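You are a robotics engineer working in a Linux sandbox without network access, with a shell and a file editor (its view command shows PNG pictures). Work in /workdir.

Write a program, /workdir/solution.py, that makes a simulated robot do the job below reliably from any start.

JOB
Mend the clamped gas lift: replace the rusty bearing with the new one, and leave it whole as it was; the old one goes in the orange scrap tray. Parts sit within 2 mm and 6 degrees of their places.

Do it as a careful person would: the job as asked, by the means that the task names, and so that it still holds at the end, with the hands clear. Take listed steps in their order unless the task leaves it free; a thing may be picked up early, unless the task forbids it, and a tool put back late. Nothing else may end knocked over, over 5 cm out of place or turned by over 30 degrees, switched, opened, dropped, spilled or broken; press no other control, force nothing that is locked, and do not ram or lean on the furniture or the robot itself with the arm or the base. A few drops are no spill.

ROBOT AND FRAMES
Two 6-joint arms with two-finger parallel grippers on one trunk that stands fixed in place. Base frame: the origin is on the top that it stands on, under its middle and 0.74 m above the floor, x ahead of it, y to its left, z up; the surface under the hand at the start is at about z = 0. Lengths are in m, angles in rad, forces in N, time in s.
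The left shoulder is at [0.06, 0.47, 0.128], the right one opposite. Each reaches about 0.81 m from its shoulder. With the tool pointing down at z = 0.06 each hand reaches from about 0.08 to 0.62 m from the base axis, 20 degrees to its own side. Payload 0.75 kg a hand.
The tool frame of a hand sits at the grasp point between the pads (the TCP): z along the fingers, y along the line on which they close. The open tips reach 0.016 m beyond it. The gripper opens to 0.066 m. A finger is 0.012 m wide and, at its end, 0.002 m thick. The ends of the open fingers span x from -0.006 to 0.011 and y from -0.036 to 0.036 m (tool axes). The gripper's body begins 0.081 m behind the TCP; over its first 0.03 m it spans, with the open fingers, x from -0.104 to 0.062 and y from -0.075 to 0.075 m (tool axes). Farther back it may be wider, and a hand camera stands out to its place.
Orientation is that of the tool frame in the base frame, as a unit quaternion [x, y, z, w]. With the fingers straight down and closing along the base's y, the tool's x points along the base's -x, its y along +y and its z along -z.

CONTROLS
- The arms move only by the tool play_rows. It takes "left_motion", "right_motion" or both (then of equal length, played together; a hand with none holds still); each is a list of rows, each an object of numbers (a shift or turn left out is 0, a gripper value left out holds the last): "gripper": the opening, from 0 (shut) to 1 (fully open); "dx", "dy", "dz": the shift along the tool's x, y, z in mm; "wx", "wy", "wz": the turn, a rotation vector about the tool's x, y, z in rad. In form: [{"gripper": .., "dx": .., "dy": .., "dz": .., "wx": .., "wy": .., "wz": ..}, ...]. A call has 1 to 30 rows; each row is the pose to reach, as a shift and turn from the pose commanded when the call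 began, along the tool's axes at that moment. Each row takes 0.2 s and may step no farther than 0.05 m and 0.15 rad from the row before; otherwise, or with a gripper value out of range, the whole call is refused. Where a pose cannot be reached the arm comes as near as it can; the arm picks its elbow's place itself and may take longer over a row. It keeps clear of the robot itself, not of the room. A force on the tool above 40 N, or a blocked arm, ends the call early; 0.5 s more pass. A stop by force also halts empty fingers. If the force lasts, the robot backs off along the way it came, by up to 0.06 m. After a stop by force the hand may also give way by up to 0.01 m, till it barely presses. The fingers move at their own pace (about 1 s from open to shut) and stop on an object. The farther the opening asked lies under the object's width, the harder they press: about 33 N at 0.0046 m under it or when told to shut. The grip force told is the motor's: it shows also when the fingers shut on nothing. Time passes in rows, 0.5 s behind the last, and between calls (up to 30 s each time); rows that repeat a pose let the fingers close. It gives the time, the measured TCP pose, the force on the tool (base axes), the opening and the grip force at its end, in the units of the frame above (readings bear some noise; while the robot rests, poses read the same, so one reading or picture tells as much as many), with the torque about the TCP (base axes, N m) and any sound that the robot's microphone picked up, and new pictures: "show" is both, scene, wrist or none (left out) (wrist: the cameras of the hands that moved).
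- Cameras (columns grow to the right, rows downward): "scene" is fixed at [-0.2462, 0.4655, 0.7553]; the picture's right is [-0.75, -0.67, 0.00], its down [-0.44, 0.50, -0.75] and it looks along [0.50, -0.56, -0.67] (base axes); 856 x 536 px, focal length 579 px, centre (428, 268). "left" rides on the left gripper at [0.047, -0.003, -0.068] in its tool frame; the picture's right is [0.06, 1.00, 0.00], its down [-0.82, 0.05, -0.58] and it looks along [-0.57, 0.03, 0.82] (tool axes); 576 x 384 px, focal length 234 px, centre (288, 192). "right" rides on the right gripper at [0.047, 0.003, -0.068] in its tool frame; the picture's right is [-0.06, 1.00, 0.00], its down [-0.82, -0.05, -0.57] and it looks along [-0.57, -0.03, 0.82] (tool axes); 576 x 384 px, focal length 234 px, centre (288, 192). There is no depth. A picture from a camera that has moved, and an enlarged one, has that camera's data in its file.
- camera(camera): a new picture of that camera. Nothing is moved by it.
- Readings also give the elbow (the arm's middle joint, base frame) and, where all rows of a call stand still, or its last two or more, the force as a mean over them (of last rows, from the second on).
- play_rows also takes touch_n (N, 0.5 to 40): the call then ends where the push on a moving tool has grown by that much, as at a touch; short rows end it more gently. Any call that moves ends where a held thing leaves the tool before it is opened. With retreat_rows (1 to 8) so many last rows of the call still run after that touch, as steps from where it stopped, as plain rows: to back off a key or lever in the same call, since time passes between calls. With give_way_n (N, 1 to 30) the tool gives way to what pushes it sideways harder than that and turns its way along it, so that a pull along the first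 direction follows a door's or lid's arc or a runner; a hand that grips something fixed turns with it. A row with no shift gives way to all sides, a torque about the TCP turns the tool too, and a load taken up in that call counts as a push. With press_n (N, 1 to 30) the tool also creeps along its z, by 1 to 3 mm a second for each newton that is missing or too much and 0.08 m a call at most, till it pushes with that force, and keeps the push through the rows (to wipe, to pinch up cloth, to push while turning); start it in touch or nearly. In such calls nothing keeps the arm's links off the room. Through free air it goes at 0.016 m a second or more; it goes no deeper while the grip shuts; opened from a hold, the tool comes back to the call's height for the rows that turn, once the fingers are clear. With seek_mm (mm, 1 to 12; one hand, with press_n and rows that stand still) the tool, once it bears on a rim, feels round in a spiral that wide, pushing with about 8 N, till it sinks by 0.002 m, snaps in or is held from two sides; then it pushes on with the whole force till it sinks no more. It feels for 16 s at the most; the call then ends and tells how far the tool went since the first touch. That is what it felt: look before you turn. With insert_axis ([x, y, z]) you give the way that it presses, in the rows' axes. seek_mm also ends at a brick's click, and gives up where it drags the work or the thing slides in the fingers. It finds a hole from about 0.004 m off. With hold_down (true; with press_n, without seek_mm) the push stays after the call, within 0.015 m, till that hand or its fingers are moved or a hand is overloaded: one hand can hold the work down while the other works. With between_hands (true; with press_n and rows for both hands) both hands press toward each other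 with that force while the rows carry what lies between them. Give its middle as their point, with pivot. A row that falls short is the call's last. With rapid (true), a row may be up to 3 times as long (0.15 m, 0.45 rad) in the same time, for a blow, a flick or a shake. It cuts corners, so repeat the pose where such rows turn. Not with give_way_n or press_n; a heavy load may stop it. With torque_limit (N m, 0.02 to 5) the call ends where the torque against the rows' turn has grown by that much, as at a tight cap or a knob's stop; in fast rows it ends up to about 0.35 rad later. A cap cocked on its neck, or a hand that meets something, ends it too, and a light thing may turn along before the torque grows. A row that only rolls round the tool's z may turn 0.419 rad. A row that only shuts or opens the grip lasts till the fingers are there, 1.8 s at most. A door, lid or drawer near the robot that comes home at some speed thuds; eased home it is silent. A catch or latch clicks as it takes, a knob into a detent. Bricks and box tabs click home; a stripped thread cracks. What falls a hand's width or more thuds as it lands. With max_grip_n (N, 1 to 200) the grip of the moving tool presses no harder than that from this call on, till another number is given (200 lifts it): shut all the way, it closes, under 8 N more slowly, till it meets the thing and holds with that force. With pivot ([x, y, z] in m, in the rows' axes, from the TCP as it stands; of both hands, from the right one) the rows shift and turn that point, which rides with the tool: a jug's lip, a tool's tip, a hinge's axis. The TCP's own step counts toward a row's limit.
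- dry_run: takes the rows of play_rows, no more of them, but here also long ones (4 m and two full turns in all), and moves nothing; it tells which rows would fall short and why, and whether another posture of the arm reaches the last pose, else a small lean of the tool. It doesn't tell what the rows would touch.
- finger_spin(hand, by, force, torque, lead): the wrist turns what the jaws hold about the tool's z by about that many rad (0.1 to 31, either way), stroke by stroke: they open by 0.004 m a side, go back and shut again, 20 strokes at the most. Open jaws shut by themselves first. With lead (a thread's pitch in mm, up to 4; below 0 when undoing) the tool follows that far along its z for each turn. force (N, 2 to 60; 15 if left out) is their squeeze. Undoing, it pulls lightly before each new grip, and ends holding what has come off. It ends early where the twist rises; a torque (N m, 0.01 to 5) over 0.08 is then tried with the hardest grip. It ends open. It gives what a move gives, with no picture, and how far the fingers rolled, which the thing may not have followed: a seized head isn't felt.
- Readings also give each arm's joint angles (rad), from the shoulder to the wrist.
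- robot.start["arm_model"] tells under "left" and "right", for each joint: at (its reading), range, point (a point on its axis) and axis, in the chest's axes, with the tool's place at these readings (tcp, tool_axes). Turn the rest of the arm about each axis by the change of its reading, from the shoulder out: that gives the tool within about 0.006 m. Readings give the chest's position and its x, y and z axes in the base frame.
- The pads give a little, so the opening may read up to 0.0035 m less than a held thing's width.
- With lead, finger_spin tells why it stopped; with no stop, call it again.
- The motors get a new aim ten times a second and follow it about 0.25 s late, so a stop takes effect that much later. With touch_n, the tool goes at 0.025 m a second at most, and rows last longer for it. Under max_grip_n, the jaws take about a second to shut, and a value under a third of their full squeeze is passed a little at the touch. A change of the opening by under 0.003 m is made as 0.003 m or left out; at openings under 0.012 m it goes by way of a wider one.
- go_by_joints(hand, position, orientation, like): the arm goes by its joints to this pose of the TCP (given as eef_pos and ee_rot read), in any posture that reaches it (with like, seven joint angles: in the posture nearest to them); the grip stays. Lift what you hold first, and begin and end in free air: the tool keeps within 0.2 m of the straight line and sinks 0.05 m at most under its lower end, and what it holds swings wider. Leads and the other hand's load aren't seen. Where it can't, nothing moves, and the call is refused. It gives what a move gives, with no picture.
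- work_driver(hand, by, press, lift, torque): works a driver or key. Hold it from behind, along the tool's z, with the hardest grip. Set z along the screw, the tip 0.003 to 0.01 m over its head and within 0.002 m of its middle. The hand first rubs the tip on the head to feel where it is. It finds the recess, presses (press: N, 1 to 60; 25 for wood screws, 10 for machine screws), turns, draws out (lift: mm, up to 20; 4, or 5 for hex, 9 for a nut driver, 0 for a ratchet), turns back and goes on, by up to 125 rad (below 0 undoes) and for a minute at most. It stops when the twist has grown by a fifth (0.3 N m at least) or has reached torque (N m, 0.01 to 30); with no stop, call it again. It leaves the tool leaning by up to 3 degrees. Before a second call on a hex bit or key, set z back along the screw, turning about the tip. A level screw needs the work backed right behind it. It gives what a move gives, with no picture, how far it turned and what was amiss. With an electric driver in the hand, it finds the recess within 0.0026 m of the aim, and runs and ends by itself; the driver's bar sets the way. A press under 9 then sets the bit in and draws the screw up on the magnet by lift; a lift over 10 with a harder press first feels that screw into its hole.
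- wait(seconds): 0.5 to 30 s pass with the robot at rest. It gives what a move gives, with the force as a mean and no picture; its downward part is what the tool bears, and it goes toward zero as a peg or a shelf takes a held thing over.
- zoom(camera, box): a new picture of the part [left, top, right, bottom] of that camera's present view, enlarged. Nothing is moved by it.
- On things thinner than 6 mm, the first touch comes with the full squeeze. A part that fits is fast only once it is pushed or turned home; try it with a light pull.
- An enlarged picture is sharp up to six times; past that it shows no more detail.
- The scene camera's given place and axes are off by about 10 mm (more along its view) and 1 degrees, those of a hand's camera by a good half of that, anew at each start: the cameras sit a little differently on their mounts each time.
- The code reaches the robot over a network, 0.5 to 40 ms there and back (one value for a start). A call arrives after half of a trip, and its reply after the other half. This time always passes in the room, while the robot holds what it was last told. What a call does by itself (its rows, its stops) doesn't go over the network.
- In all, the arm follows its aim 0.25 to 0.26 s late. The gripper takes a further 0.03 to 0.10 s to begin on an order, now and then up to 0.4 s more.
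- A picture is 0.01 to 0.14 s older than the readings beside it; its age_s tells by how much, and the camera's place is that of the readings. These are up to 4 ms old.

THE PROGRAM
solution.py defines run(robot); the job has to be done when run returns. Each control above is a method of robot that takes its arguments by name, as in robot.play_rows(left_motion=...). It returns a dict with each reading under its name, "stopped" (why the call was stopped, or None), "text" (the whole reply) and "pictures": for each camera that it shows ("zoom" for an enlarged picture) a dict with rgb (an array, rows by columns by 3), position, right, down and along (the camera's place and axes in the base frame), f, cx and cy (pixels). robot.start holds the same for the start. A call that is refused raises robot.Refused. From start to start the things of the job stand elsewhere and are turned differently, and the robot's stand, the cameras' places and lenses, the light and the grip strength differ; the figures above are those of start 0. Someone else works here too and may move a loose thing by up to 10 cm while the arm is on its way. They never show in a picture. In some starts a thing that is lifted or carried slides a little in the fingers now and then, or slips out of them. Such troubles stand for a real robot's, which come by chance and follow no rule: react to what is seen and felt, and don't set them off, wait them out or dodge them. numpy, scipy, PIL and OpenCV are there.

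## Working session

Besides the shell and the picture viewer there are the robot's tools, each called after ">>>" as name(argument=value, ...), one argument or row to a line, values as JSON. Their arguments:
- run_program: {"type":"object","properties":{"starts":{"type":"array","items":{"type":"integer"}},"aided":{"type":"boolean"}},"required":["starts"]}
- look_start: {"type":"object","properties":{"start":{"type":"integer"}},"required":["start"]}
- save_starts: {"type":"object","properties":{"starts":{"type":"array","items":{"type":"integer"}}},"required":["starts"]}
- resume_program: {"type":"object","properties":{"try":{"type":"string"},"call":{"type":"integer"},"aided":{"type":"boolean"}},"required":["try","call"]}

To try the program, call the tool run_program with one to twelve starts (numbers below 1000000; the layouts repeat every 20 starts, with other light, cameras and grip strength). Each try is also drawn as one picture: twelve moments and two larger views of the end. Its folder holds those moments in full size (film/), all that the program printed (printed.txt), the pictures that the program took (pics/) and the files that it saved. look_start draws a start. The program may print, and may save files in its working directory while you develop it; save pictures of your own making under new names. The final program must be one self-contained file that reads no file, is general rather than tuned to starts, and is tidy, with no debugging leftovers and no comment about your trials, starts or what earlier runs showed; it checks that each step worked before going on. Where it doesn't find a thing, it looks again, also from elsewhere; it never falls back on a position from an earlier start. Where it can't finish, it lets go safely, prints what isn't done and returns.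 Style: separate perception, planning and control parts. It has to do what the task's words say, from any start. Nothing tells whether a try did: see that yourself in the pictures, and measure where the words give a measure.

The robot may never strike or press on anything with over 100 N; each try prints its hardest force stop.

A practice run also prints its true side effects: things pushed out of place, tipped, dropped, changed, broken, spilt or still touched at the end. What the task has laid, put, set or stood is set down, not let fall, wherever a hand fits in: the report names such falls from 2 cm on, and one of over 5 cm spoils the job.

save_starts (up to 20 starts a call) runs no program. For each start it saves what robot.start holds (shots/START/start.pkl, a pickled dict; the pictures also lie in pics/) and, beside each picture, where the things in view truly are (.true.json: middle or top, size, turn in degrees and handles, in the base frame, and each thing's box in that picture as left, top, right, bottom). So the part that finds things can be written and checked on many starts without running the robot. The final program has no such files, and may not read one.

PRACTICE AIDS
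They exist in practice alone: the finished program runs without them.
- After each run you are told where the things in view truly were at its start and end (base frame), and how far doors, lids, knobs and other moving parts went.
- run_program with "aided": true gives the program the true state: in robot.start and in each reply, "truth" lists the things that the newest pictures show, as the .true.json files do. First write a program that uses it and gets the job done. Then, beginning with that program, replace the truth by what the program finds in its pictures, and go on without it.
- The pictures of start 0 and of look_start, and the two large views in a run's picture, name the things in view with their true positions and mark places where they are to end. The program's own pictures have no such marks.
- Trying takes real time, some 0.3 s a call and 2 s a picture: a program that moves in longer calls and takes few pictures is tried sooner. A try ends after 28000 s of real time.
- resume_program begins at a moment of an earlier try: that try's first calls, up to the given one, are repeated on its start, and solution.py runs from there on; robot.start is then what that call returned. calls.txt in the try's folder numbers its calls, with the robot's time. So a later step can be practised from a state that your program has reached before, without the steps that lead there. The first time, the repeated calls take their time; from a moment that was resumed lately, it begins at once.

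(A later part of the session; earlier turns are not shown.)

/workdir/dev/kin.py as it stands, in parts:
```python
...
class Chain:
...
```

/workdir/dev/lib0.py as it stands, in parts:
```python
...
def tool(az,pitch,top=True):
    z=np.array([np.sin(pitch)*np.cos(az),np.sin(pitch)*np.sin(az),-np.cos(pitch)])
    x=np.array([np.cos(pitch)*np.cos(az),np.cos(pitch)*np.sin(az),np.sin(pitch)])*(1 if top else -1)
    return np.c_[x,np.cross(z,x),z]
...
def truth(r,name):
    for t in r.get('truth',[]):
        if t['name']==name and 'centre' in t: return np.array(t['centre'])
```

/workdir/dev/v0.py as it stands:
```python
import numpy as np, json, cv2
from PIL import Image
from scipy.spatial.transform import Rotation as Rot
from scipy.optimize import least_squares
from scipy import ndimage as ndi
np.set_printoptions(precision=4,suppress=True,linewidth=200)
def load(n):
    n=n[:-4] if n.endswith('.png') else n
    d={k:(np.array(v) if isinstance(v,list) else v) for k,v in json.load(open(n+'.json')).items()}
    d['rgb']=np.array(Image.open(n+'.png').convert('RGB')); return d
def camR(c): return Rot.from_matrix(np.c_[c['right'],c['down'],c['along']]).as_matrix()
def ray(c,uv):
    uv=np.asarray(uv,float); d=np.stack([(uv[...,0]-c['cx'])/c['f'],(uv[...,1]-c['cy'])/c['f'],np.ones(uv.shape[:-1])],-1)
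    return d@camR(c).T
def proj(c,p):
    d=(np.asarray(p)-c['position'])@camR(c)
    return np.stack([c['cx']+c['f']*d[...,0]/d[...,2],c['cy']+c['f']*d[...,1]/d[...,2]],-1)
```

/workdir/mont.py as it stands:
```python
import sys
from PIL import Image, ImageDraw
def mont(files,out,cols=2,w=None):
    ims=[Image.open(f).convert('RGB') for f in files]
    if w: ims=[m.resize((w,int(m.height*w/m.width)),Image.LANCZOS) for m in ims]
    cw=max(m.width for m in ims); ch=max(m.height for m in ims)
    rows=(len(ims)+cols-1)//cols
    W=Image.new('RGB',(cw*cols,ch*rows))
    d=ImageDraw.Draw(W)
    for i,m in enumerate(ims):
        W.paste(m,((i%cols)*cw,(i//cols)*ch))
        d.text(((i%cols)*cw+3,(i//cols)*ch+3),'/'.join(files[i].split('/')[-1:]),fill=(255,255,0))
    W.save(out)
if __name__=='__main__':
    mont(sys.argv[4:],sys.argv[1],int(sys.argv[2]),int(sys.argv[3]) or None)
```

```bash
cd /workdir/dev; cat > a3.py <<'EOF'
from kin import *
import glob
np.set_printoptions(precision=1,suppress=True,linewidth=200,formatter={'float':lambda x:'%6.1f'%x})
for f in sorted(glob.glob('/workdir/runs/006*/log.pkl')):
    log,am,L=pickle.load(open(f,'rb')); print(f)
    for h,k,q,rec in log:
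        c=Chain(am[h],np.array([0,0,.128]))
        E=[(qc-np.array(r[h+'_joint angles']))[c.idx]*1000 for qc,r in rec]
        up=(E[0]+E[2])/2
        print(h[0],k,np.degrees(q[c.idx]),'c',(up+E[1])/2,'d',(up-E[1])/2*[1,1,-1,1,1,1])
EOF
python3 a3.py
```

```text
/workdir/runs/006_start2/log.pkl
r 0 [  57.3   -4.8   87.2   23.2   58.4  146.4] c [  -0.1  -11.2  -13.0    4.6    1.5   -0.2] d [   2.5    9.2    6.5    2.0    2.0    4.7]
r 1 [  60.4    2.0   82.8   13.3   68.2  152.7] c [  -0.5  -15.1   -9.6    1.7   -0.4   -1.3] d [   1.8   13.2   11.5    5.3    4.0    3.0]
r 2 [  55.1   -9.9   96.3   14.0   66.9  151.1] c [   1.3  -11.9   -9.1    2.6   -1.0   -1.5] d [   2.0    9.5    8.0    4.5    4.0    1.5]
r 3 [  55.1   -8.9  110.5   16.4   52.1  146.5] c [   1.3  -11.3  -10.2    1.5    0.1    0.8] d [   0.0   10.0    9.5    4.0    3.5   -1.3]
r 4 [  42.9   -9.9  111.6   29.4   67.4  106.4] c [   2.3  -12.8   -7.6    2.6   -3.5    2.8] d [   2.8    8.5    6.5    3.0    0.5    0.5]
r 5 [  41.9  -32.3  130.0   17.6   57.0  143.2] c [  -2.6   -7.8   -7.3    6.5    0.6   -4.1] d [   3.0    7.0    7.7    1.3    2.0    2.0]
r 6 [  41.8  -21.8  147.6   29.5   31.1  127.1] c [  -1.1   -6.8   -8.4    0.2    1.7    1.3] d [   3.5    9.0    8.5    2.8    2.8    0.5]
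r 7 [  31.6  -10.4  137.5   37.6   54.1   76.3] c [   0.8   -9.4   -5.9    2.8    0.0    2.1] d [   1.0    8.0    7.0    7.0    3.3   -2.2]
r 8 [  67.0  -19.4  145.8  -35.9   36.9 -109.4] c [   0.9   -6.3   -8.8   -0.3    1.5   -1.6] d [   4.8    7.0    6.8   -2.0    3.3    7.5]
r 9 [  31.7  -36.0  156.6   28.2   37.6  125.5] c [   4.4   -4.3   -8.7   -3.5   -1.7   10.0] d [  -0.5    6.5    9.0    6.7    5.8   -4.5]
r 10 [  45.4  -12.9  139.9   29.3   29.2  128.7] c [   0.3   -9.7   -5.6    3.3   -2.4   -0.4] d [   2.5    8.0    9.5    0.5    5.5    2.7]
r 11 [  62.8  -19.0  132.2    7.6   53.3  151.8] c [   1.2   -7.3   -9.5    0.5    0.4   -1.2] d [  -0.7    8.5    9.5    7.0    4.0   -2.0]
r 12 [  66.2  -14.0  100.3   14.2   67.1  150.7] c [   0.2   -9.4  -11.3    2.0    2.5   -1.4] d [   2.5    9.7    9.0    4.0    4.5    1.2]
r 13 [   7.0  -37.4  149.1   44.8   39.8  112.3] c [   1.3   -5.5   -7.6    3.9   -3.2    1.0] d [   1.2    6.5    8.5    3.8    4.8    1.0]
l 14 [  65.7   22.4   54.1   12.2   76.1  155.7] c [  -0.6  -20.3   -8.6    2.1   -1.0   -3.5] d [   1.0   13.2    6.3    3.5    1.5    2.7]
l 15 [  61.6    5.6   78.2   13.1   69.0  153.1] c [   2.3  -16.8   -9.3   -0.5   -2.3    1.1] d [   0.5   13.5   11.5    4.3    5.8    2.2]
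l 16 [  60.3    3.8  101.7   16.7   48.1  146.3] c [   1.7  -16.5   -7.7   -1.1   -1.8    5.3] d [   0.5   12.5    7.5    9.0    1.8   -3.8]
l 17 [  65.1   -6.2  122.8   54.3   28.4  108.7] c [  -0.3  -12.2   -5.8    7.2   -2.0   -5.4] d [   2.3    9.5    8.5   -1.0    3.8    5.0]
l 18 [  58.8  -10.4  132.8   25.2   33.0  134.0] c [  -0.7   -9.9   -7.2   -0.7   -1.1    2.1] d [   1.8    8.0    7.7    8.0    3.8   -3.3]
l 19 [  39.3  -22.0  143.2   25.8   34.9  131.9] c [   1.1   -9.7   -6.3   -0.7   -3.1    2.1] d [   0.5    7.5    8.3    4.5    5.8   -2.8]
/workdir/runs/006_start3/log.pkl
r 0 [  56.0    8.4   71.0   21.6   60.7  149.2] c [   0.1  -17.7  -10.8    3.1   -0.3    0.5] d [   2.5   12.5    8.8    0.8    4.0    3.0]
r 1 [  58.4   15.9   63.9   12.6   72.8  154.6] c [  -1.5  -18.6   -7.9    2.8   -1.8   -3.4] d [   1.7   14.2   10.3    5.5    5.8    1.7]
r 2 [  53.8    3.0   81.5   13.3   68.4  152.8] c [  -0.4  -16.3   -7.9    1.2   -0.5    2.8] d [   0.0   12.0    6.5    6.3    2.0   -1.5]
r 3 [  53.8    3.6   96.1   15.4   53.7  148.5] c [   1.6  -16.8   -6.5   -1.5   -4.2    3.7] d [   2.0   13.5   12.3    4.0    8.3    2.2]
r 4 [  43.5    2.5   97.5   28.6   67.6  109.7] c [  -1.0  -14.4   -9.4    3.9    2.3    0.8] d [   3.3   14.0   11.0    2.0    6.0    1.5]
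r 5 [  43.1  -18.3  119.6   17.0   52.9  145.1] c [  -1.0  -11.7   -6.3    3.1   -2.6   -3.8] d [  -2.0   10.0    9.0    5.0    3.8   -2.3]
r 6 [  43.1   -8.1  135.0   28.7   29.0  130.0] c [  -1.2  -10.2   -7.7    1.4    0.1    3.9] d [   2.8    9.0    8.5    2.0    2.3    2.5]
r 7 [  34.6    1.2  124.2   37.4   53.3   81.2] c [  -0.4  -13.5   -6.2    4.1   -0.8   -0.8] d [   2.5   11.5    7.0    5.0    1.8    0.5]
r 8 [  61.6   -6.3  133.1  -35.1   34.7 -113.3] c [  -1.3  -11.9   -6.9    1.3   -1.3   -4.5] d [   3.3    8.8    7.5    2.3    4.0    1.0]
r 9 [  36.5  -19.3  145.6   29.6   30.4  127.4] c [  -1.6   -8.4   -7.0    1.5    1.2    1.1] d [   0.8    8.8    9.2    5.3    4.8   -0.3]
r 10 [  45.7   -0.6  126.4   27.0   29.6  132.7] c [  -0.8  -14.3   -5.0    2.4   -3.7   -3.2] d [   4.8   11.5   11.5   -0.2    7.0    8.0]
r 11 [  59.3   -6.5  120.0    7.4   52.8  152.8] c [   0.0  -13.1   -6.0    0.7   -2.2   -0.9] d [   2.0   10.5    9.0    4.0    4.5    1.7]
r 12 [  63.0   -2.1   87.7   13.6   67.4  152.1] c [   0.5  -13.1  -11.5    1.0    2.1    1.4] d [   3.5   11.5   10.0    1.0    3.0    2.0]
r 13 [  17.0  -22.1  139.3   47.4   32.0  112.3] c [  -1.5   -9.5   -7.4    4.5    1.3    0.9] d [   2.0    7.0   10.0   -2.2    5.5    2.5]
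l 14 [  58.4   16.0   63.8   12.6   72.8  154.7] c [   0.3  -16.1  -12.9    1.5    1.3   -0.2] d [   1.2   12.3    6.0    5.3    1.0    2.5]
l 15 [  53.0    1.4   83.5   13.4   68.0  152.6] c [  -0.9  -14.8   -8.6    5.0   -3.4   -2.0] d [   3.5   13.5   10.0    1.5    5.0    5.2]
l 16 [  51.4    0.3  106.1   17.1   47.4  145.6] c [   0.8  -14.2   -9.6   -0.8   -1.0    3.8] d [   0.5   10.5    8.3    7.3    3.5   -1.8]
l 17 [  55.2  -11.8  128.6   55.2   29.1  107.0] c [  -0.1   -8.7  -12.9   -2.9    2.7    4.8] d [   1.5    9.0   10.0    2.0    4.5    3.3]
l 18 [  46.6  -14.0  136.3   25.6   33.3  133.2] c [  -1.7   -8.1   -6.7    3.6   -1.5   -5.7] d [   1.3    8.5    8.8    7.3    2.5   -3.0]
l 19 [  25.6  -21.2  142.6   25.8   34.7  132.0] c [   0.3   -6.2   -9.4    1.2    1.3    0.1] d [   2.8    6.3    8.8    0.3    3.0    7.2]
/workdir/runs/006_start4/log.pkl
r 0 [  52.4   -0.4   82.3   22.7   58.7  147.2] c [   1.4  -17.7   -6.2    0.5   -3.0    3.9] d [  -0.5   13.0   10.0    6.5    5.7   -1.3]
r 1 [  55.2    6.5   77.1   13.1   69.2  153.2] c [   1.3  -18.4   -2.4    2.6   -4.2    1.5] d [   2.0   13.2    8.7    3.3    6.0    0.7]
r 2 [  49.7   -5.1   91.1   13.7   67.0  151.7] c [   1.7  -10.5  -10.1    2.7   -2.8   -2.0] d [   2.0    9.7    8.7    2.0    7.2    3.2]
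r 3 [  49.7   -4.1  105.4   16.0   52.3  147.2] c [  -0.8  -12.1   -6.0    1.0   -3.8    1.0] d [   3.5   10.2    9.7    2.0    5.5    3.2]
r 4 [  37.9   -4.7  106.1   29.1   67.0  107.7] c [   1.2  -14.2   -5.6    2.2   -1.7    0.9] d [   3.0   11.5   11.0    2.3    6.5    1.5]
r 5 [  36.1  -25.5  125.5   17.3   54.5  144.1] c [   0.9   -6.4   -6.6    4.6   -4.4   -3.5] d [  -0.5    6.5    7.7    2.5    4.8    0.2]
r 6 [  36.1  -14.9  141.9   29.5   29.4  128.1] c [   2.9   -5.9   -5.7    5.2   -4.6    0.7] d [   1.5    6.5    8.0    2.8    6.0    0.7]
r 7 [  26.7   -4.7  131.4   37.7   53.2   78.5] c [   0.6   -9.7   -6.5    1.5   -1.9   -0.4] d [   3.3   10.0    7.5    3.0    5.0    3.3]
r 8 [  57.6  -12.9  140.1  -35.9   35.2 -111.0] c [   1.1   -8.9   -5.5   -5.6   -2.9    3.7] d [   5.5    8.0    8.5    3.5    7.0    1.2]
r 9 [  26.8  -26.6  151.2   29.3   32.7  126.4] c [   2.0   -5.4   -6.2    0.8   -4.4    3.9] d [  -1.2    4.5    8.5    4.8    7.5   -3.0]
r 10 [  39.8   -7.0  134.0   28.5   28.9  130.2] c [  -2.5   -9.8   -5.0    4.3   -3.2   -3.9] d [   0.8    9.7   10.7    2.0    7.5   -3.0]
r 11 [  54.4  -14.5  128.2    7.6   52.7  152.1] c [   2.0   -8.0   -7.3    1.4   -1.5    1.9] d [   2.8    6.0    8.5    1.8    3.8    3.0]
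r 12 [  59.5  -10.8   97.2   14.1   66.8  151.0] c [  -0.8  -10.7   -9.5    2.1    0.7   -3.4] d [   2.0   10.0    7.5    4.8    3.0    2.2]
r 13 [   7.5  -26.8  142.9   46.8   33.7  112.1] c [   2.2   -4.7   -9.1   -0.3   -4.7   -0.1] d [   4.5    6.0    8.5   -2.7    5.5    8.0]
l 14 [  61.1   27.9   45.1   12.0   79.4  156.6] c [  -1.2  -19.4  -11.2    3.4    1.8   -0.3] d [   1.8   20.0   12.8    2.0    5.5    4.2]
l 15 [  56.6   10.1   72.2   12.9   70.4  153.8] c [   0.4  -20.5   -3.6    3.7   -5.4   -1.1] d [   1.8   15.5   10.8    2.0    6.8    3.0]
l 16 [  55.2    8.0   96.3   16.2   49.2  147.2] c [  -0.4  -18.1   -7.9    2.9   -1.3    0.9] d [   3.5   12.5    6.5    2.5    2.0    5.0]
l 17 [  59.4   -3.5  119.8   53.5   28.2  109.8] c [   1.5  -11.8   -9.1    3.7   -4.3   -0.1] d [  -0.5   11.2    6.8    3.3    9.5   -1.2]
l 18 [  52.3   -6.2  128.4   24.7   33.0  135.1] c [  -1.1  -10.5   -6.9    3.1   -3.4   -3.5] d [   2.3    8.5    5.8    3.3    4.0    2.2]
l 19 [  34.1  -14.8  137.2   25.6   33.4  133.0] c [  -0.7   -7.2   -8.3    4.7   -2.4   -3.1] d [  -1.0    9.7    7.2    7.0    5.3   -3.8]
```

```bash
cd /workdir/dev; cat > a4.py <<'EOF'
from v0 import *
c=load('/workdir/runs/002_start7/pics/010_zoom')
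def bp(uv,z):
    v=ray(c,np.array(uv,float)-[856,536]); return (c['position']+v*(z-c['position'][2])/v[2])*1000
print('brg',bp([1262,795],.012))
for uv in [(1031,616),(1618,808),(1558,1048),(932,826)]: print('corner',bp(uv,.006))
for uv in [(1012,721),(1556,907)]: print('screw',bp(uv,.007))
for uv in [(1131,646),(1306,704),(1487,764),(1080,766),(1261,829),(1450,893)]: print('pin',bp(uv,.026))
for uv in [(1129,668),(1302,725),(1482,785),(1078,788),(1257,850),(1446,914)]: print('post',bp(uv,.018))
c=load('/workdir/runs/002_start7/pics/009_zoom')
def bp(uv,z):
    v=ray(c,np.array(uv,float)-[0,536]); return (c['position']+v*(z-c['position'][2])/v[2])*1000
for uv in [(275,697),(734,844),(129,903)]: print('corner',bp(uv,.008))
for uv in [(292,721),(681,849),(182,879),(585,1018)]: print('screw',bp(uv,.009))
EOF
python3 a4.py; cd ../runs/006_start3; python3 ../../mont.py /tmp/a.png 4 480 v*.png
```

```text
brg [ 225.6449 -312.1223   12.    ]
corner [ 267.3804 -232.3369    6.    ]
corner [ 272.2147 -401.1935    6.    ]
corner [ 183.1996 -401.8258    6.    ]
corner [ 178.3325 -232.862     6.    ]
screw [ 224.3887 -240.6103    7.    ]
screw [ 228.3189 -392.4883    7.    ]
pin [ 249.5506 -265.7895   26.    ]
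pin [ 250.6847 -315.9699   26.    ]
pin [ 251.808  -365.8591   26.    ]
pin [ 199.7264 -266.3016   26.    ]
pin [ 200.7955 -316.4242   26.    ]
pin [ 202.459  -366.5095   26.    ]
post [ 248.8726 -266.3951   18.    ]
post [ 250.2862 -316.14     18.    ]
post [ 251.4505 -365.9851   18.    ]
post [ 199.1793 -266.8318   18.    ]
post [ 200.5007 -316.5575   18.    ]
post [ 202.3252 -366.8601   18.    ]
corner [276.7189 -49.4549   8.    ]
corner [ 280.3796 -166.614     8.    ]
corner [198.8028 -49.9778   8.    ]
screw [269.9433 -57.2712   9.    ]
screw [ 272.1854 -156.5463    9.    ]
screw [210.3349 -57.7688   9.    ]
screw [ 212.8288 -156.9992    9.    ]
```

View /tmp/a.png

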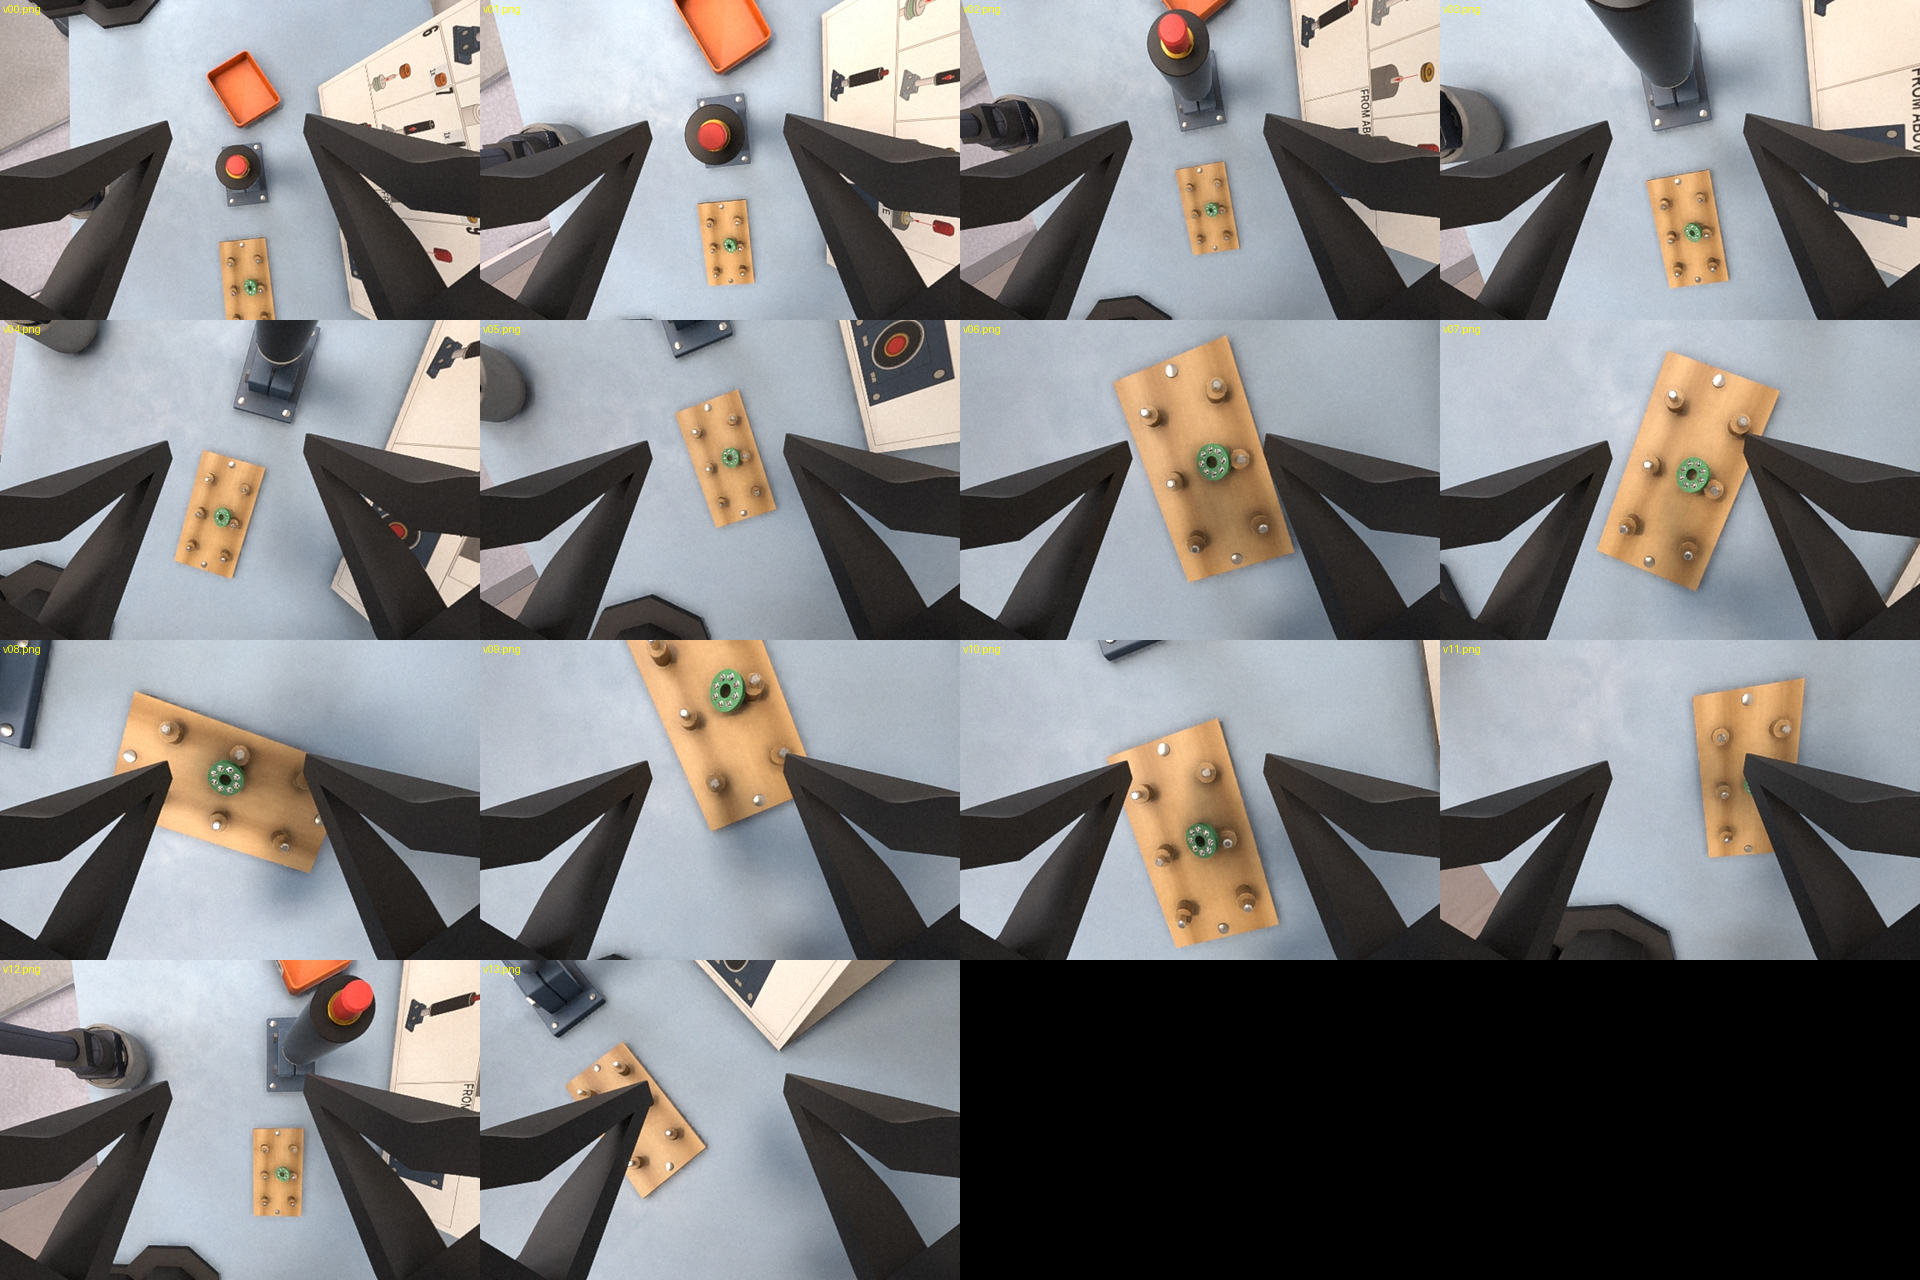

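```bash
cd /workdir/dev; cat > a5.py <<'EOF'
from v0 import *
import pickle,sys
def hits(img,uv,n,reach):
    s=np.arange(-reach,reach+.01,.25)
    X=uv[:,None,0]+n[:,None,0]*s-.5; Y=uv[:,None,1]+n[:,None,1]*s-.5
    v=cv2.remap(img,X.astype('f4'),Y.astype('f4'),cv2.INTER_LINEAR,borderMode=cv2.BORDER_REPLICATE)
    g=-ndi.gaussian_filter1d(v,3,axis=1,order=1,mode='nearest')
    k=g[:,1:-1].argmax(1)+1; i=np.arange(len(k))
    a,b,c=g[i,k-1],g[i,k],g[i,k+1]
    return s[k]+.25*np.clip((a-c)/(2*(a-2*b+c)-1e-9),-1,1),b
def rect(c,hx,hy,z):
    P=[];N=[]
    for sx in(1,-1):
        for t in np.linspace(-.92,.92,30): P.append([sx*hx,t*hy,z]);N.append([sx,0,0])
        for t in np.linspace(-.88,.88,18): P.append([t*hx,sx*hy,z]);N.append([0,sx,0])
    return np.array(P)+c,np.array(N,float)
for st in (2,3,4):
  d=f'/workdir/runs/006_start{st}/'
  log,am,L=pickle.load(open(d+'log.pkl','rb'))
  out=[]
  for k in range(14):
    c=load(d+f'v{k:02d}'); im=c['rgb'].astype('f4')
    wood=im[...,0]-im[...,2]; gray=im.mean(2)
    dark=ndi.binary_dilation(ndi.binary_opening((gray<75)&(np.abs(wood)<14),iterations=3),iterations=4)
    R0=camR(c); p0=c['position']
    hsv=cv2.cvtColor(c['rgb'],cv2.COLOR_RGB2HSV)
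    red=ndi.binary_opening(((hsv[...,0]<5)|(hsv[...,0]>172))&(hsv[...,1]>110)&(hsv[...,2]>120),iterations=3)
    def cam(x):
        R=Rot.from_rotvec(x[:3]).as_matrix()@R0
        return dict(c,position=p0+x[3:],right=R[:,0],down=R[:,1],along=R[:,2])
    x=np.zeros(6)
    Pb,Nb=rect(L+[-.02,-.21,0],.045,.085,.006); Pp,Np=rect(L,.04,.06,.008)
    sides=lambda P,N,h:P-np.outer(((p0-P)*N).sum(1)>0,[0,0,h])
    Pb=sides(Pb,Nb,.006);Pp=sides(Pp,Np,.008)
    th=np.linspace(0,2*np.pi,40,endpoint=False); Nc=np.c_[np.cos(th),np.sin(th),0*th]
    Pc=sides(L+[0,0,.2135]+.009*Nc,Nc,.0145)
    capok=k in(0,1,2,12)
    redm=cv2.GaussianBlur(red.astype('f4'),(0,0),1)*100
    for it,reach in enumerate((25,20,12,8,4,3,2,2)):
        cc=cam(x); data=[]
        for P,N,img,thr,on in((Pb,Nb,wood,2,True),(Pp,Np,-gray,1.5,it>2),(Pc,Nc,redm,2,capok)):
            if not on: continue
            uv=proj(cc,P); T=proj(cc,P+1e-4*np.cross(N,[0,0,1]))-uv; n=np.c_[T[:,1],-T[:,0]]; n/=np.linalg.norm(n,axis=1)[:,None]
            n*=np.sign(((proj(cc,P+1e-4*N)-uv)*n).sum(1))[:,None]
            s,g=hits(img,uv,n,reach); q=uv+n*s[:,None]
            ok=(g>thr)&(q[:,0]>2)&(q[:,0]<574)&(q[:,1]>2)&(q[:,1]<382)
            if img is not redm: ok&=~dark[np.clip(q[:,1].astype(int),0,383),np.clip(q[:,0].astype(int),0,575)]
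            data.append((P[ok],q[ok],n[ok]))
        P,q,n=[np.concatenate(a) for a in zip(*data)]
        r=least_squares(lambda x:np.r_[((proj(cam(x),P)-q)*n).sum(1),x[:3]*(30 if it<3 else 3),x[3:]*(300 if it<3 else 10)],x,loss='cauchy',f_scale=max(.3,reach/5)); x=r.x
    Rt=Rot.from_quat(log[k][3][-1][1]['right_ee_rot']).as_matrix(); tcp=np.array(log[k][3][-1][1]['right_eef_pos'])
    dt=x[3:]+np.cross(x[:3],tcp-p0)
    print(st,k,len(P),'res %.2f'%np.median(np.abs(r.fun)),'rot',np.degrees(x[:3]).round(2),'tool',np.degrees(Rt.T@x[:3]).round(2),'dcam',(x[3:]*1000).round(1),'dtcp',(dt*1000).round(1))
    out.append((x,log[k][3][-1][1]['right_joint angles'],p0,R0,tcp,Rt))
  pickle.dump((out,am),open(f'/tmp/pe{st}.pkl','wb'))
EOF
python3 a5.py
```

```text
2 0 170 res 0.17 rot [ 1.45  3.24 -1.54] tool [1.39 1.23 3.4 ] dcam [ 7.9 -0.5  2.9] dtcp [3.6 1.7 3.4]
2 1 189 res 0.11 rot [ 0.92  3.09 -1.93] tool [1.87 0.71 3.17] dcam [7.7 1.8 1.2] dtcp [2.9 3.3 1.3]
2 2 194 res 0.17 rot [ 1.43  2.98 -1.96] tool [1.85 1.01 3.22] dcam [ 7.4 -0.1  0.9] dtcp [2.9 2.2 1. ]
2 3 153 res 0.09 rot [ 0.84  2.86 -2.6 ] tool [1.34 0.45 3.69] dcam [7.8 4.3 0.4] dtcp [3.4 5.7 0.5]
2 4 160 res 0.11 rot [ 1.01  2.62 -2.48] tool [0.71 1.83 3.19] dcam [5.8 5.7 2.8] dtcp [1.7 7.3 2.8]
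2 5 143 res 0.09 rot [ 1.15  2.93 -2.37] tool [1.59 0.23 3.6 ] dcam [8.8 5.3 0.5] dtcp [4.3 7.2 0.7]
2 6 80 res 0.04 rot [ 1.56  2.41 -3.41] tool [0.74 0.79 4.33] dcam [9.3 1.4 0.7] dtcp [5.5 4.  0.7]
2 7 96 res 0.06 rot [ 1.22  2.02 -3.45] tool [-0.5   1.96  3.66] dcam [6.2 6.3 3. ] dtcp [2.9 8.1 2.9]
2 8 114 res 0.08 rot [ 1.61  2.37 -3.77] tool [ 0.26 -1.6   4.45] dcam [ 9.2 -8.3 -3.9] dtcp [ 5.8 -5.5 -3.5]
2 9 70 res 0.03 rot [ 1.98  1.92 -3.2 ] tool [0.64 1.11 4.02] dcam [8.2 2.1 1. ] dtcp [5.2 5.3 1. ]
2 10 107 res 0.12 rot [ 0.85  2.96 -3.25] tool [1.11 0.04 4.34] dcam [11.1  3.1 -0.7] dtcp [ 6.5  4.6 -0.5]
2 11 73 res 0.04 rot [ 0.93  2.63 -3.19] tool [1.82 0.83 3.73] dcam [ 6.4  1.7 -0.3] dtcp [ 1.3  3.3 -0.5]
2 12 196 res 0.15 rot [ 0.85  2.9  -1.93] tool [1.57 1.04 3.06] dcam [4.9 1.4 1.7] dtcp [0.5 2.7 1.8]
2 13 158 res 0.10 rot [ 3.24  3.09 -2.62] tool [1.36 0.28 5.  ] dcam [16.8 -2.5  0.3] dtcp [13.   1.8  0.7]
3 0 173 res 0.19 rot [-1.24  0.41  3.09] tool [ 2.28 -1.35 -2.06] dcam [  8.7 -10.5  -1.5] dtcp [  7.4 -12.4  -1.8]
3 1 196 res 0.13 rot [-1.61  1.25  3.19] tool [ 2.41 -1.81 -2.3 ] dcam [ 9.3 -9.1  0.5] dtcp [  8.  -11.7   0.9]
3 2 189 res 0.19 rot [-1.07  1.12  3.09] tool [ 2.24 -1.31 -2.28] dcam [  6.5 -11.3   0.6] dtcp [  5.3 -13.1   0.8]
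3 3 156 res 0.11 rot [-1.79  1.37  2.95] tool [ 2.27 -2.07 -2.09] dcam [ 7.  -6.5 -0.7] dtcp [ 5.4 -9.4 -0.3]
3 4 159 res 0.10 rot [-0.56  1.52  3.28] tool [ 3.01 -0.21 -2.07] dcam [ 7.8 -7.1  2.2] dtcp [ 6.2 -8.   2.3]
3 5 126 res 0.08 rot [-2.05  1.63  2.98] tool [ 2.18 -2.5  -2.17] dcam [ 5.2 -2.6 -0.8] dtcp [ 3.2 -5.9 -0.4]
3 6 89 res 0.05 rot [-0.61  1.61  2.76] tool [ 2.49 -1.14 -1.76] dcam [ 4.3 -7.6  0.8] dtcp [ 2.3 -8.8  1. ]
3 7 92 res 0.05 rot [0.7  1.41 2.93] tool [ 2.39  1.08 -2.04] dcam [ 6.2 -6.9  5.3] dtcp [ 4.6 -6.   5.2]
3 8 87 res 0.15 rot [-3.59  1.09  1.06] tool [-2.07 -2.27 -2.4 ] dcam [ 7.5 -7.9  0.1] dtcp [  6.  -13.2   0.3]
3 9 58 res 0.05 rot [-0.43  1.44  2.77] tool [ 2.35 -0.99 -1.85] dcam [ 3.2 -6.   0.4] dtcp [ 1.4 -6.9  0.6]
3 10 102 res 0.11 rot [-1.45  1.77  2.77] tool [ 2.41 -1.96 -1.8 ] dcam [ 5.6 -5.7  0.1] dtcp [ 3.4 -8.   0.4]
3 11 75 res 0.05 rot [-1.46  1.93  2.58] tool [ 2.29 -1.72 -2.08] dcam [ 6.7 -9.6  1.8] dtcp [  5.4 -11.9   2.7]
3 12 194 res 0.11 rot [-1.54  0.74  3.09] tool [ 2.08 -1.6  -2.36] dcam [  7.1 -10.2  -0.1] dtcp [  6.6 -12.6   0.2]
3 13 134 res 0.14 rot [-0.24  1.89  3.2 ] tool [ 3.15 -1.43 -1.37] dcam [ 8.1 -2.8 -0.8] dtcp [ 4.7 -2.8 -1.1]
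4 0 162 res 0.20 rot [1.07 0.84 0.1 ] tool [0.82 0.91 0.61] dcam [-3.  -0.8 -7.7] dtcp [-4.2  0.7 -7.4]
4 1 175 res 0.09 rot [0.87 1.19 0.13] tool [1.23 0.65 0.5 ] dcam [-2.7 -2.4 -7.6] dtcp [-4.4 -1.1 -7.6]
4 2 201 res 0.14 rot [ 1.38  1.01 -0.05] tool [1.14 1.09 0.66] dcam [-3.7 -4.3 -7. ] dtcp [-5.1 -2.3 -7. ]
4 3 167 res 0.09 rot [ 0.73  0.97 -0.42] tool [0.79 0.48 0.9 ] dcam [-2.6 -0.7 -7.9] dtcp [-4.   0.4 -7.9]
4 4 170 res 0.10 rot [ 1.03  1.05 -0.44] tool [0.51 1.23 0.76] dcam [-1.5 -2.7 -7.1] dtcp [-3.1 -1.2 -7.2]
4 5 140 res 0.10 rot [ 0.44  0.92 -0.33] tool [0.73 0.01 0.78] dcam [-2.8  3.4 -8.3] dtcp [-4.2  4.1 -8.2]
4 6 94 res 0.05 rot [ 1.01  0.71 -1.01] tool [0.45 0.63 1.39] dcam [-1.9 -2.1 -8. ] dtcp [-3.  -0.5 -8. ]
4 7 96 res 0.05 rot [ 1.12  0.5  -0.99] tool [-0.32  1.24  0.93] dcam [-1.4 -3.1 -6.5] dtcp [-2.2 -1.4 -6.6]
4 8 104 res 0.07 rot [ 0.83  1.01 -0.91] tool [ 0.49 -0.77  1.3 ] dcam [ -1.2  -1.8 -10.4] dtcp [ -2.7  -0.5 -10.2]
4 9 65 res 0.03 rot [ 1.12  0.35 -0.92] tool [0.32 0.78 1.23] dcam [-2.6 -1.  -8.1] dtcp [-3.2  0.7 -8.1]
4 10 97 res 0.13 rot [ 0.39  1.23 -0.93] tool [ 0.69 -0.1   1.44] dcam [-0.7 -0.6 -9.1] dtcp [-2.5  0.1 -9. ]
4 11 75 res 0.04 rot [ 1.12  1.25 -0.64] tool [1.26 0.85 0.95] dcam [-3.7 -5.5 -7. ] dtcp [-5.7 -3.9 -7.4]
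4 12 199 res 0.11 rot [0.95 1.08 0.04] tool [1.02 0.87 0.5 ] dcam [-3.9 -3.6 -7.5] dtcp [-5.4 -2.2 -7.6]
4 13 143 res 0.21 rot [ 0.87  0.33 -0.69] tool [0.15 0.36 1.09] dcam [ 1.2  2.1 -6.9] dtcp [ 0.9  3.3 -6.7]
```

```bash
cd /workdir; cat > dev/ctl0.py <<'EOF'
import cv2
def turn(v): return cv2.Rodrigues(np.asarray(v,float))[0]
def turn_of(R): return Rot.from_matrix(R).as_rotvec()
class Chain:
    def __init__(s,m,chest):
        k=[i for i in range(7) if np.linalg.norm(m['axis'][i])>.5]; s.k=k
        s.at=np.array(m['at'])[k]; s.rng=np.array(m['range'])[k]; s.pt=np.array(m['point'])[k]+chest
        s.ax=np.array(m['axis'])[k]; s.ax/=np.linalg.norm(s.ax,axis=1)[:,None]
        s.tcp=np.array(m['tcp'])+chest; s.R=Rot.from_matrix(np.array(m['tool_axes']).T).as_matrix()
    def fk(s,q):
        R=np.eye(3); t=np.zeros(3); P=[];A=[]
        for pt,ax,a in zip(s.pt,s.ax,q-s.at):
            P.append(R@pt+t); A.append(R@ax); r=turn(ax*a)
            t=t+R@(pt-r@pt); R=R@r
        p=R@s.tcp+t; P=np.array(P); A=np.array(A)
        return p,R@s.R,np.vstack([np.cross(A,p-P).T,A.T]),P
    def ik(s,p,R,q0):
        q=np.array(q0,float); w=np.array([1,1,1,.2,.2,.2])
        for _ in range(60):
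            p1,R1,J,_=s.fk(q); e=w*np.r_[p-p1,turn_of(R@R1.T)]
            if np.linalg.norm(e)<2e-6: break
            J=J*w[:,None]; d=np.linalg.solve(J.T@J+1e-5*np.eye(6),J.T@e)
            q=np.clip(q+d*min(1,0.3/np.abs(d).max()),s.rng[:,0],s.rng[:,1])
        return q,np.linalg.norm(e)
class Arm2:
    def __init__(s,robot,h):
        s.robot=robot; s.h=h; s.C=Chain(robot.start['arm_model'][h],np.array(robot.start['chest position'])); s.take(robot.start); s.cp=s.p.copy(); s.cR=s.R.copy(); s.b=np.zeros(3); s.k=.8
    def take(s,r):
        s.r=r; s.p=np.array(r[s.h+'_eef_pos']); s.R=Rot.from_quat(r[s.h+'_ee_rot']).as_matrix(); s.q=np.array(r[s.h+'_joint angles'])[s.C.k]; s.F=np.array(r[s.h+'_ft_force']); s.w=r[s.h+'_grip_width']
    def joints(s,p,R,like):
        r=s.robot.go_by_joints(hand=s.h,position=list(map(float,p)),orientation=list(map(float,Rot.from_matrix(R).as_quat())),like=list(map(float,np.insert(like,2,0))))
        s.take(r); s.cp=np.array(p,float); s.cR=R.copy(); return r
    def play(s,q):
        P=s.C.fk(q)[3]; r=np.linalg.norm((P[4]-P[0])[:2])
        c2=0.0015-0.052*r*r/0.62-0.003
        c=np.array([0,c2,-.008,.0023*np.sign(q[3]),-.0015,0]); d=np.array([.0022,.0035+.52*abs(c2),.0088,.0035,.0045,.002])
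        return c,d
    def move(s,p,R,step=.02,hold=1,relax=True):
        n=max(1,int(np.ceil(max(np.linalg.norm(p-s.p)/step,np.linalg.norm(turn_of(R@s.R.T))/.11))))
        q,_=s.C.ik(s.p,s.R,s.q); w=turn_of(R@s.R.T); poses=[]; sg=np.zeros(6)
        for i in range(1,n+1):
            pi=s.p+(p-s.p)*i/n; Ri=turn(w*i/n)@s.R
            if np.linalg.norm(w)<.012 and n==1 and np.linalg.norm(p-s.p)<.003: Rs=s.R
            else: Rs=Ri
            q1,_=s.C.ik(pi,Rs,q); dq=q1-q; q=q1
            sg=np.clip(dq*n/.0012,-1,1); c,d=s.play(q); J=s.C.fk(q)[2]
            e=J@(c+s.k*d*sg); poses.append((pi+e[:3]+s.b,turn(e[3:])@Ri))
        poses+=poses[-1:]*hold
        if relax: e=J@c; poses.append((p+e[:3]+s.b,turn(e[3:])@R))
        rows=[dict(zip(('dx','dy','dz','wx','wy','wz'),map(float,np.r_[1000*s.cR.T@(a-s.cp),turn_of(s.cR.T@b)]))) for a,b in poses]
        s.take(s.robot.play_rows(**{s.h+'_motion':rows})); s.cp,s.cR=poses[-1]
EOF
cat > dev/e5.py <<'EOF'
def run(robot):
    L=truth(robot.start,'retaining cap')
    rng=np.random.default_rng(0); f=lambda v:' '.join('%5.1f'%x for x in v)
    A=Arm2(robot,'right')
    for site in (L+[0,0,.05],np.array([L[0]-.02,L[1]-.21,.07])):
      az=np.arctan2(site[1]+.47,site[0]-.06); R=tool(az+np.radians(20),np.radians(30))
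      q,_=A.C.ik(site,R,[az,.2,1.2,.2,1.1,2.6]); A.joints(site+[0,0,.0],R,q)
      for k,gain in ((.8,.5),(1.,.3),(.6,.7)):
        A.k=k; print('k',k,gain)
        for i in range(5):
            T=site+rng.uniform(-.008,.008,3); out=''
            A.move(T+[0,0,.02],R)
            for it in range(6):
                A.move(T,R,step=.01); e=T-A.p; out+=f(e*1000)+' |'
                A.b+=gain*e
                if np.linalg.norm(e[:2])<.0003 and abs(e[2])<.0008: break
            p0=A.p.copy(); A.move(T-[0,0,.008],R,step=.003); print(out,' down',f((T-[0,0,.008]-A.p)*1000),'rot',f(np.degrees(turn_of(A.R@R.T))),'b',f(A.b*1000))
      A.move(np.array([L[0]-.02,L[1]-.21,.27]),R,step=.03)
EOF
cat dev/lib0.py dev/ctl0.py dev/e5.py > solution.py
```

```text
(no output)
```

>>> run_program(
  starts=[0,4],
  aided=true,
)

```text
start 0: the program ran to its end; ended at 275 s after 212 calls; force stops 0; side effects: none; picture: runs/007_start0/film.png
truly, at the start (base frame, m): new bearing middle [0.23, -0.131, 0.01], turned -106.0 degrees; outer tube middle [0.25, 0.05, 0.133], turned -90.0 degrees; brass washer middle [0.25, 0.05, 0.196], turned -90.0 degrees; retaining cap middle [0.25, 0.05, 0.207], turned -90.0 degrees; orange scrap tray top [0.119, 0.151, 0.004], turned -100.0 degrees; leaflet middle [0.475, -0.024, 0.133], turned -74.0 degrees; orange scrap tray middle [0.119, 0.151, 0.014], turned -100.0 degrees
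truly, at the end (base frame, m): new bearing middle [0.23, -0.131, 0.01], turned -106.0 degrees; outer tube middle [0.25, 0.05, 0.133], turned -90.0 degrees; brass washer middle [0.25, 0.05, 0.196], turned -90.0 degrees; retaining cap middle [0.25, 0.05, 0.207], turned -90.0 degrees; orange scrap tray top [0.119, 0.151, 0.004], turned -100.0 degrees; leaflet middle [0.475, -0.024, 0.133], turned -74.0 degrees; orange scrap tray middle [0.119, 0.151, 0.014], turned -100.0 degrees
0.1   0.3 b   0.3   0.2   1.5
 -1.6  -1.6   3.5 | -0.7  -0.2   2.0 | -0.7  -0.6  -2.3 | -0.8   0.0   0.3 |  0.2   0.0   0.6 |  down  -0.3   0.1  -0.1 rot  -0.2   0.2  -0.0 b  -2.2  -1.4   4.3
k 0.8 0.5
  2.4   0.6  -5.2 | -0.1  -0.2  -2.9 |  0.5   0.1  -1.0 |  0.1   0.0  -0.9 | -0.1   1.1   0.4 | -0.5   0.8   0.5 |  down   1.0  -0.9  -0.2 rot   0.2   0.1  -0.1 b  -0.9  -0.1  -0.4
 -0.3   0.3   0.6 |  0.6  -0.7   0.1 |  0.9   0.1   0.5 |  0.4  -0.5  -0.3 | -1.4   0.2  -0.5 | -0.3   0.8   1.1 |  down  -0.1  -1.8  -2.5 rot   0.4  -0.1  -0.0 b  -0.9   0.0   0.3
 -0.3  -1.1  -1.9 |  0.6   1.2   0.3 | -0.2  -0.2  -0.7 |  down   0.2   0.6   0.1 rot  -0.1   0.1  -0.3 b  -0.8   0.0  -0.7
  1.1  -1.5  -0.3 |  1.2   0.9   1.5 | -0.0   0.0  -0.4 |  down   0.2   0.2   0.1 rot  -0.1  -0.0   0.0 b   0.4  -0.3  -0.3
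 -1.1  -0.5  -0.8 | -0.8  -0.3  -0.3 | -0.9   0.1   0.3 | -0.7   0.3   0.5 |  0.7   0.3   1.1 |  0.1   0.2   0.1 |  down  -0.6  -0.4  -1.2 rot   0.2  -0.1  -0.2 b  -0.9  -0.3   0.2
k 1.0 0.3
  0.3   0.5  -0.2 | -0.8  -1.0  -1.1 | -0.1  -0.3  -0.5 |  0.8   1.2   1.1 |  0.3   0.2   0.2 | -0.6  -0.9  -1.0 |  down   0.1  -0.1   0.2 rot   0.1   0.0  -0.1 b  -0.9  -0.4  -0.3
  1.1   0.2   0.2 |  0.3   0.1  -0.2 |  down   0.8  -0.7  -0.1 rot   0.1   0.1   0.2 b  -0.5  -0.3  -0.4
  0.4  -0.1  -0.3 |  0.2   0.1  -0.3 |  down   0.6   1.0   0.5 rot  -0.3   0.1   0.2 b  -0.4  -0.3  -0.5
 -0.3   0.1  -0.3 | -0.6   0.5  -0.1 |  0.5  -0.5  -0.4 |  0.4  -0.4  -0.2 |  0.3   0.6   0.4 | -0.5  -0.1  -0.6 |  down   0.5   0.8   0.8 rot   0.0  -0.0   0.3 b  -0.4  -0.3  -0.8
 -0.4   0.4   0.4 |  0.2  -0.2  -0.0 |  0.3  -0.4  -0.1 |  0.4  -0.4  -0.0 |  0.1  -0.3  -0.1 | -0.6   1.0   0.4 |  down  -0.1  -0.2  -0.1 rot   0.2  -0.0   0.3 b  -0.4  -0.3  -0.6
k 0.6 0.7
 -0.2  -0.2  -0.9 |  0.2   0.5   0.4 |  0.1   0.5   0.3 | -0.3  -0.3  -0.2 | -0.2  -0.4  -0.2 | -0.2  -0.2  -0.1 |  down  -0.3   0.4  -0.6 rot  -0.1  -0.0   0.0 b  -0.8  -0.3  -1.0
 -0.3  -0.1  -0.2 | -0.1   0.5   0.6 |  0.5  -0.1   0.0 | -0.0  -0.2  -0.3 |  down  -0.6   0.2  -0.8 rot   0.1  -0.1   0.2 b  -0.7  -0.4  -0.9
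 -1.9  -0.7  -1.2 | -0.3  -0.0   0.2 | -0.2   0.1   0.3 |  down   0.4   1.2   0.4 rot   0.1  -0.1  -0.4 b  -2.5  -0.8  -1.4
  0.7   0.1  -0.5 |  0.8  -0.1  -0.6 |  0.3  -0.0   0.8 |  0.3   0.3   0.6 |  0.2   0.3   0.6 |  0.0   0.3   0.5 |  down  -0.7  -1.2  -1.8 rot   0.4  -0.1   0.2 b  -0.8  -0.4  -0.6
 -0.5  -0.8  -1.1 |  0.1  -0.3  -0.4 |  down   0.2   0.3  -0.3 rot   0.3  -0.0  -0.1 b  -1.0  -1.1  -1.7

start 4: the program ran to its end; ended at 266 s after 210 calls; force stops 0; side effects: none; picture: runs/007_start4/film.png
truly, at the start (base frame, m): new bearing middle [0.255, -0.21, 0.022], turned -90.0 degrees; outer tube middle [0.3, -0.05, 0.133], turned -90.0 degrees; brass washer middle [0.3, -0.05, 0.196], turned -90.0 degrees; retaining cap middle [0.3, -0.05, 0.207], turned -90.0 degrees; orange scrap tray top [0.184, 0.046, 0.004], turned -64.0 degrees
truly, at the end (base frame, m): new bearing middle [0.255, -0.21, 0.022], turned -90.0 degrees; outer tube middle [0.3, -0.05, 0.133], turned -90.0 degrees; brass washer middle [0.3, -0.05, 0.196], turned -90.0 degrees; retaining cap middle [0.3, -0.05, 0.207], turned -90.0 degrees; orange scrap tray top [0.184, 0.046, 0.004], turned -64.0 degrees; orange scrap tray middle [0.184, 0.046, 0.014], turned -64.0 degrees; leaflet middle [0.571, 0.019, 0.133], turned -80.0 degrees
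0.1  -0.1 b   1.1  -1.7   1.7
 -0.2   0.2  -0.5 |  down  -0.2   0.0  -1.8 rot  -0.1   0.2   0.1 b   1.0  -1.5   1.3
k 0.8 0.5
 -1.4   1.3  -2.6 | -1.5   0.6  -1.1 | -1.2   0.3  -0.8 | -1.0   0.4  -0.7 |  0.6   0.5   1.1 | -0.2  -0.5  -0.0 |  down   1.9   1.6   1.6 rot   0.0   0.2  -0.3 b  -1.3  -0.1  -0.8
  1.4  -1.2  -0.3 | -0.1  -0.1  -0.4 |  down   0.1   1.1   1.0 rot  -0.1   0.1  -0.1 b  -0.6  -0.7  -1.2
 -1.5  -0.9  -0.8 |  0.5   0.0   1.0 |  1.1   1.0   1.2 |  0.9   1.0   1.1 |  0.7   0.9   0.9 | -0.9   0.0  -0.9 |  down  -0.9  -1.0  -1.8 rot   0.1  -0.1   0.1 b  -0.1   0.3   0.2
 -0.8  -1.0  -0.3 | -0.7  -1.2  -0.3 |  0.9  -0.4   1.2 |  0.2   0.0   0.2 |  down  -0.9  -0.3  -1.2 rot   0.1   0.0   0.3 b  -0.3  -1.0   0.6
 -1.3  -0.7  -2.3 |  0.1   0.8   0.1 | -0.2  -0.0  -0.3 |  down   0.2   0.9   0.7 rot  -0.1   0.2  -0.0 b  -1.0  -0.9  -0.6
k 1.0 0.3
 -0.0   3.0   0.8 | -1.8  -0.4  -0.8 | -0.9  -0.0  -0.1 | -0.2  -0.0   0.6 |  down   0.7  -0.6  -0.9 rot   0.1  -0.1   0.1 b  -1.9  -0.2  -0.5
  1.8  -0.4  -0.3 |  1.2  -1.4  -0.7 |  0.2   0.3   1.4 |  0.3  -0.3   0.8 |  0.1   1.2   0.3 | -0.7  -0.1  -0.2 |  down   1.2  -0.6   0.6 rot   0.1  -0.2   0.3 b  -1.0  -0.4  -0.2
  1.0  -0.5  -0.2 |  0.7  -0.8  -0.2 |  0.6  -0.7  -0.1 | -0.0  -0.0  -0.1 |  down   0.2   1.0   0.1 rot   0.2   0.1  -0.3 b  -0.3  -1.0  -0.3
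 -0.4   0.5   0.9 | -0.2   0.6   0.6 |  0.2   0.1  -1.0 |  0.9   2.3   1.3 | -0.2   0.4  -0.5 |  0.2   0.4  -0.1 |  down   0.1  -0.1   1.1 rot  -0.2  -0.1  -0.0 b  -0.2   0.2   0.1
 -0.6  -0.5   1.6 |  0.3  -0.0   1.7 | -0.6  -0.6  -1.0 | -0.1  -0.1   0.1 |  down   0.1   0.7  -0.2 rot  -0.1  -0.1  -0.3 b  -0.5  -0.2   0.8
k 0.6 0.7
  0.5  -0.6  -1.2 | -0.3   0.0  -0.4 |  down  -1.0  -0.3  -1.8 rot   0.0  -0.1  -0.0 b  -0.3  -0.6  -0.3
 -0.3  -1.9  -2.7 |  0.1   1.4   1.7 | -0.1   1.5   1.5 | -1.1  -0.2  -0.8 | -0.0  -0.9   0.3 |  1.0   0.2   1.0 |  down   0.1  -1.2  -2.9 rot   0.2  -0.1   0.3 b  -0.7  -0.7   0.5
 -0.1   1.0  -1.9 | -0.2   0.5  -0.6 | -0.0  -0.0   1.2 | -0.4  -0.8   0.4 |  0.1  -0.4   0.1 |  0.2  -0.2  -0.1 |  down   0.4  -0.3  -0.7 rot   0.2   0.1  -0.0 b  -1.1  -0.8  -0.2
 -0.5  -0.9  -1.5 |  0.4   0.2   0.8 |  1.7   0.3   0.9 |  0.1   0.6   0.4 |  0.1   0.7   0.2 | -1.7   0.1  -0.6 |  down  -0.4   0.6  -1.2 rot   0.0  -0.1  -0.1 b  -0.9  -0.3  -0.2
  1.2   1.2  -2.0 |  0.9  -0.5  -0.3 |  0.3  -0.6   0.4 | -0.3  -0.7  -0.0 | -1.0   0.1   0.4 | -0.5   0.2   0.7 |  down  -0.7   0.7   0.5 rot  -0.0  -0.0  -0.1 b  -0.4  -0.3  -0.9
```

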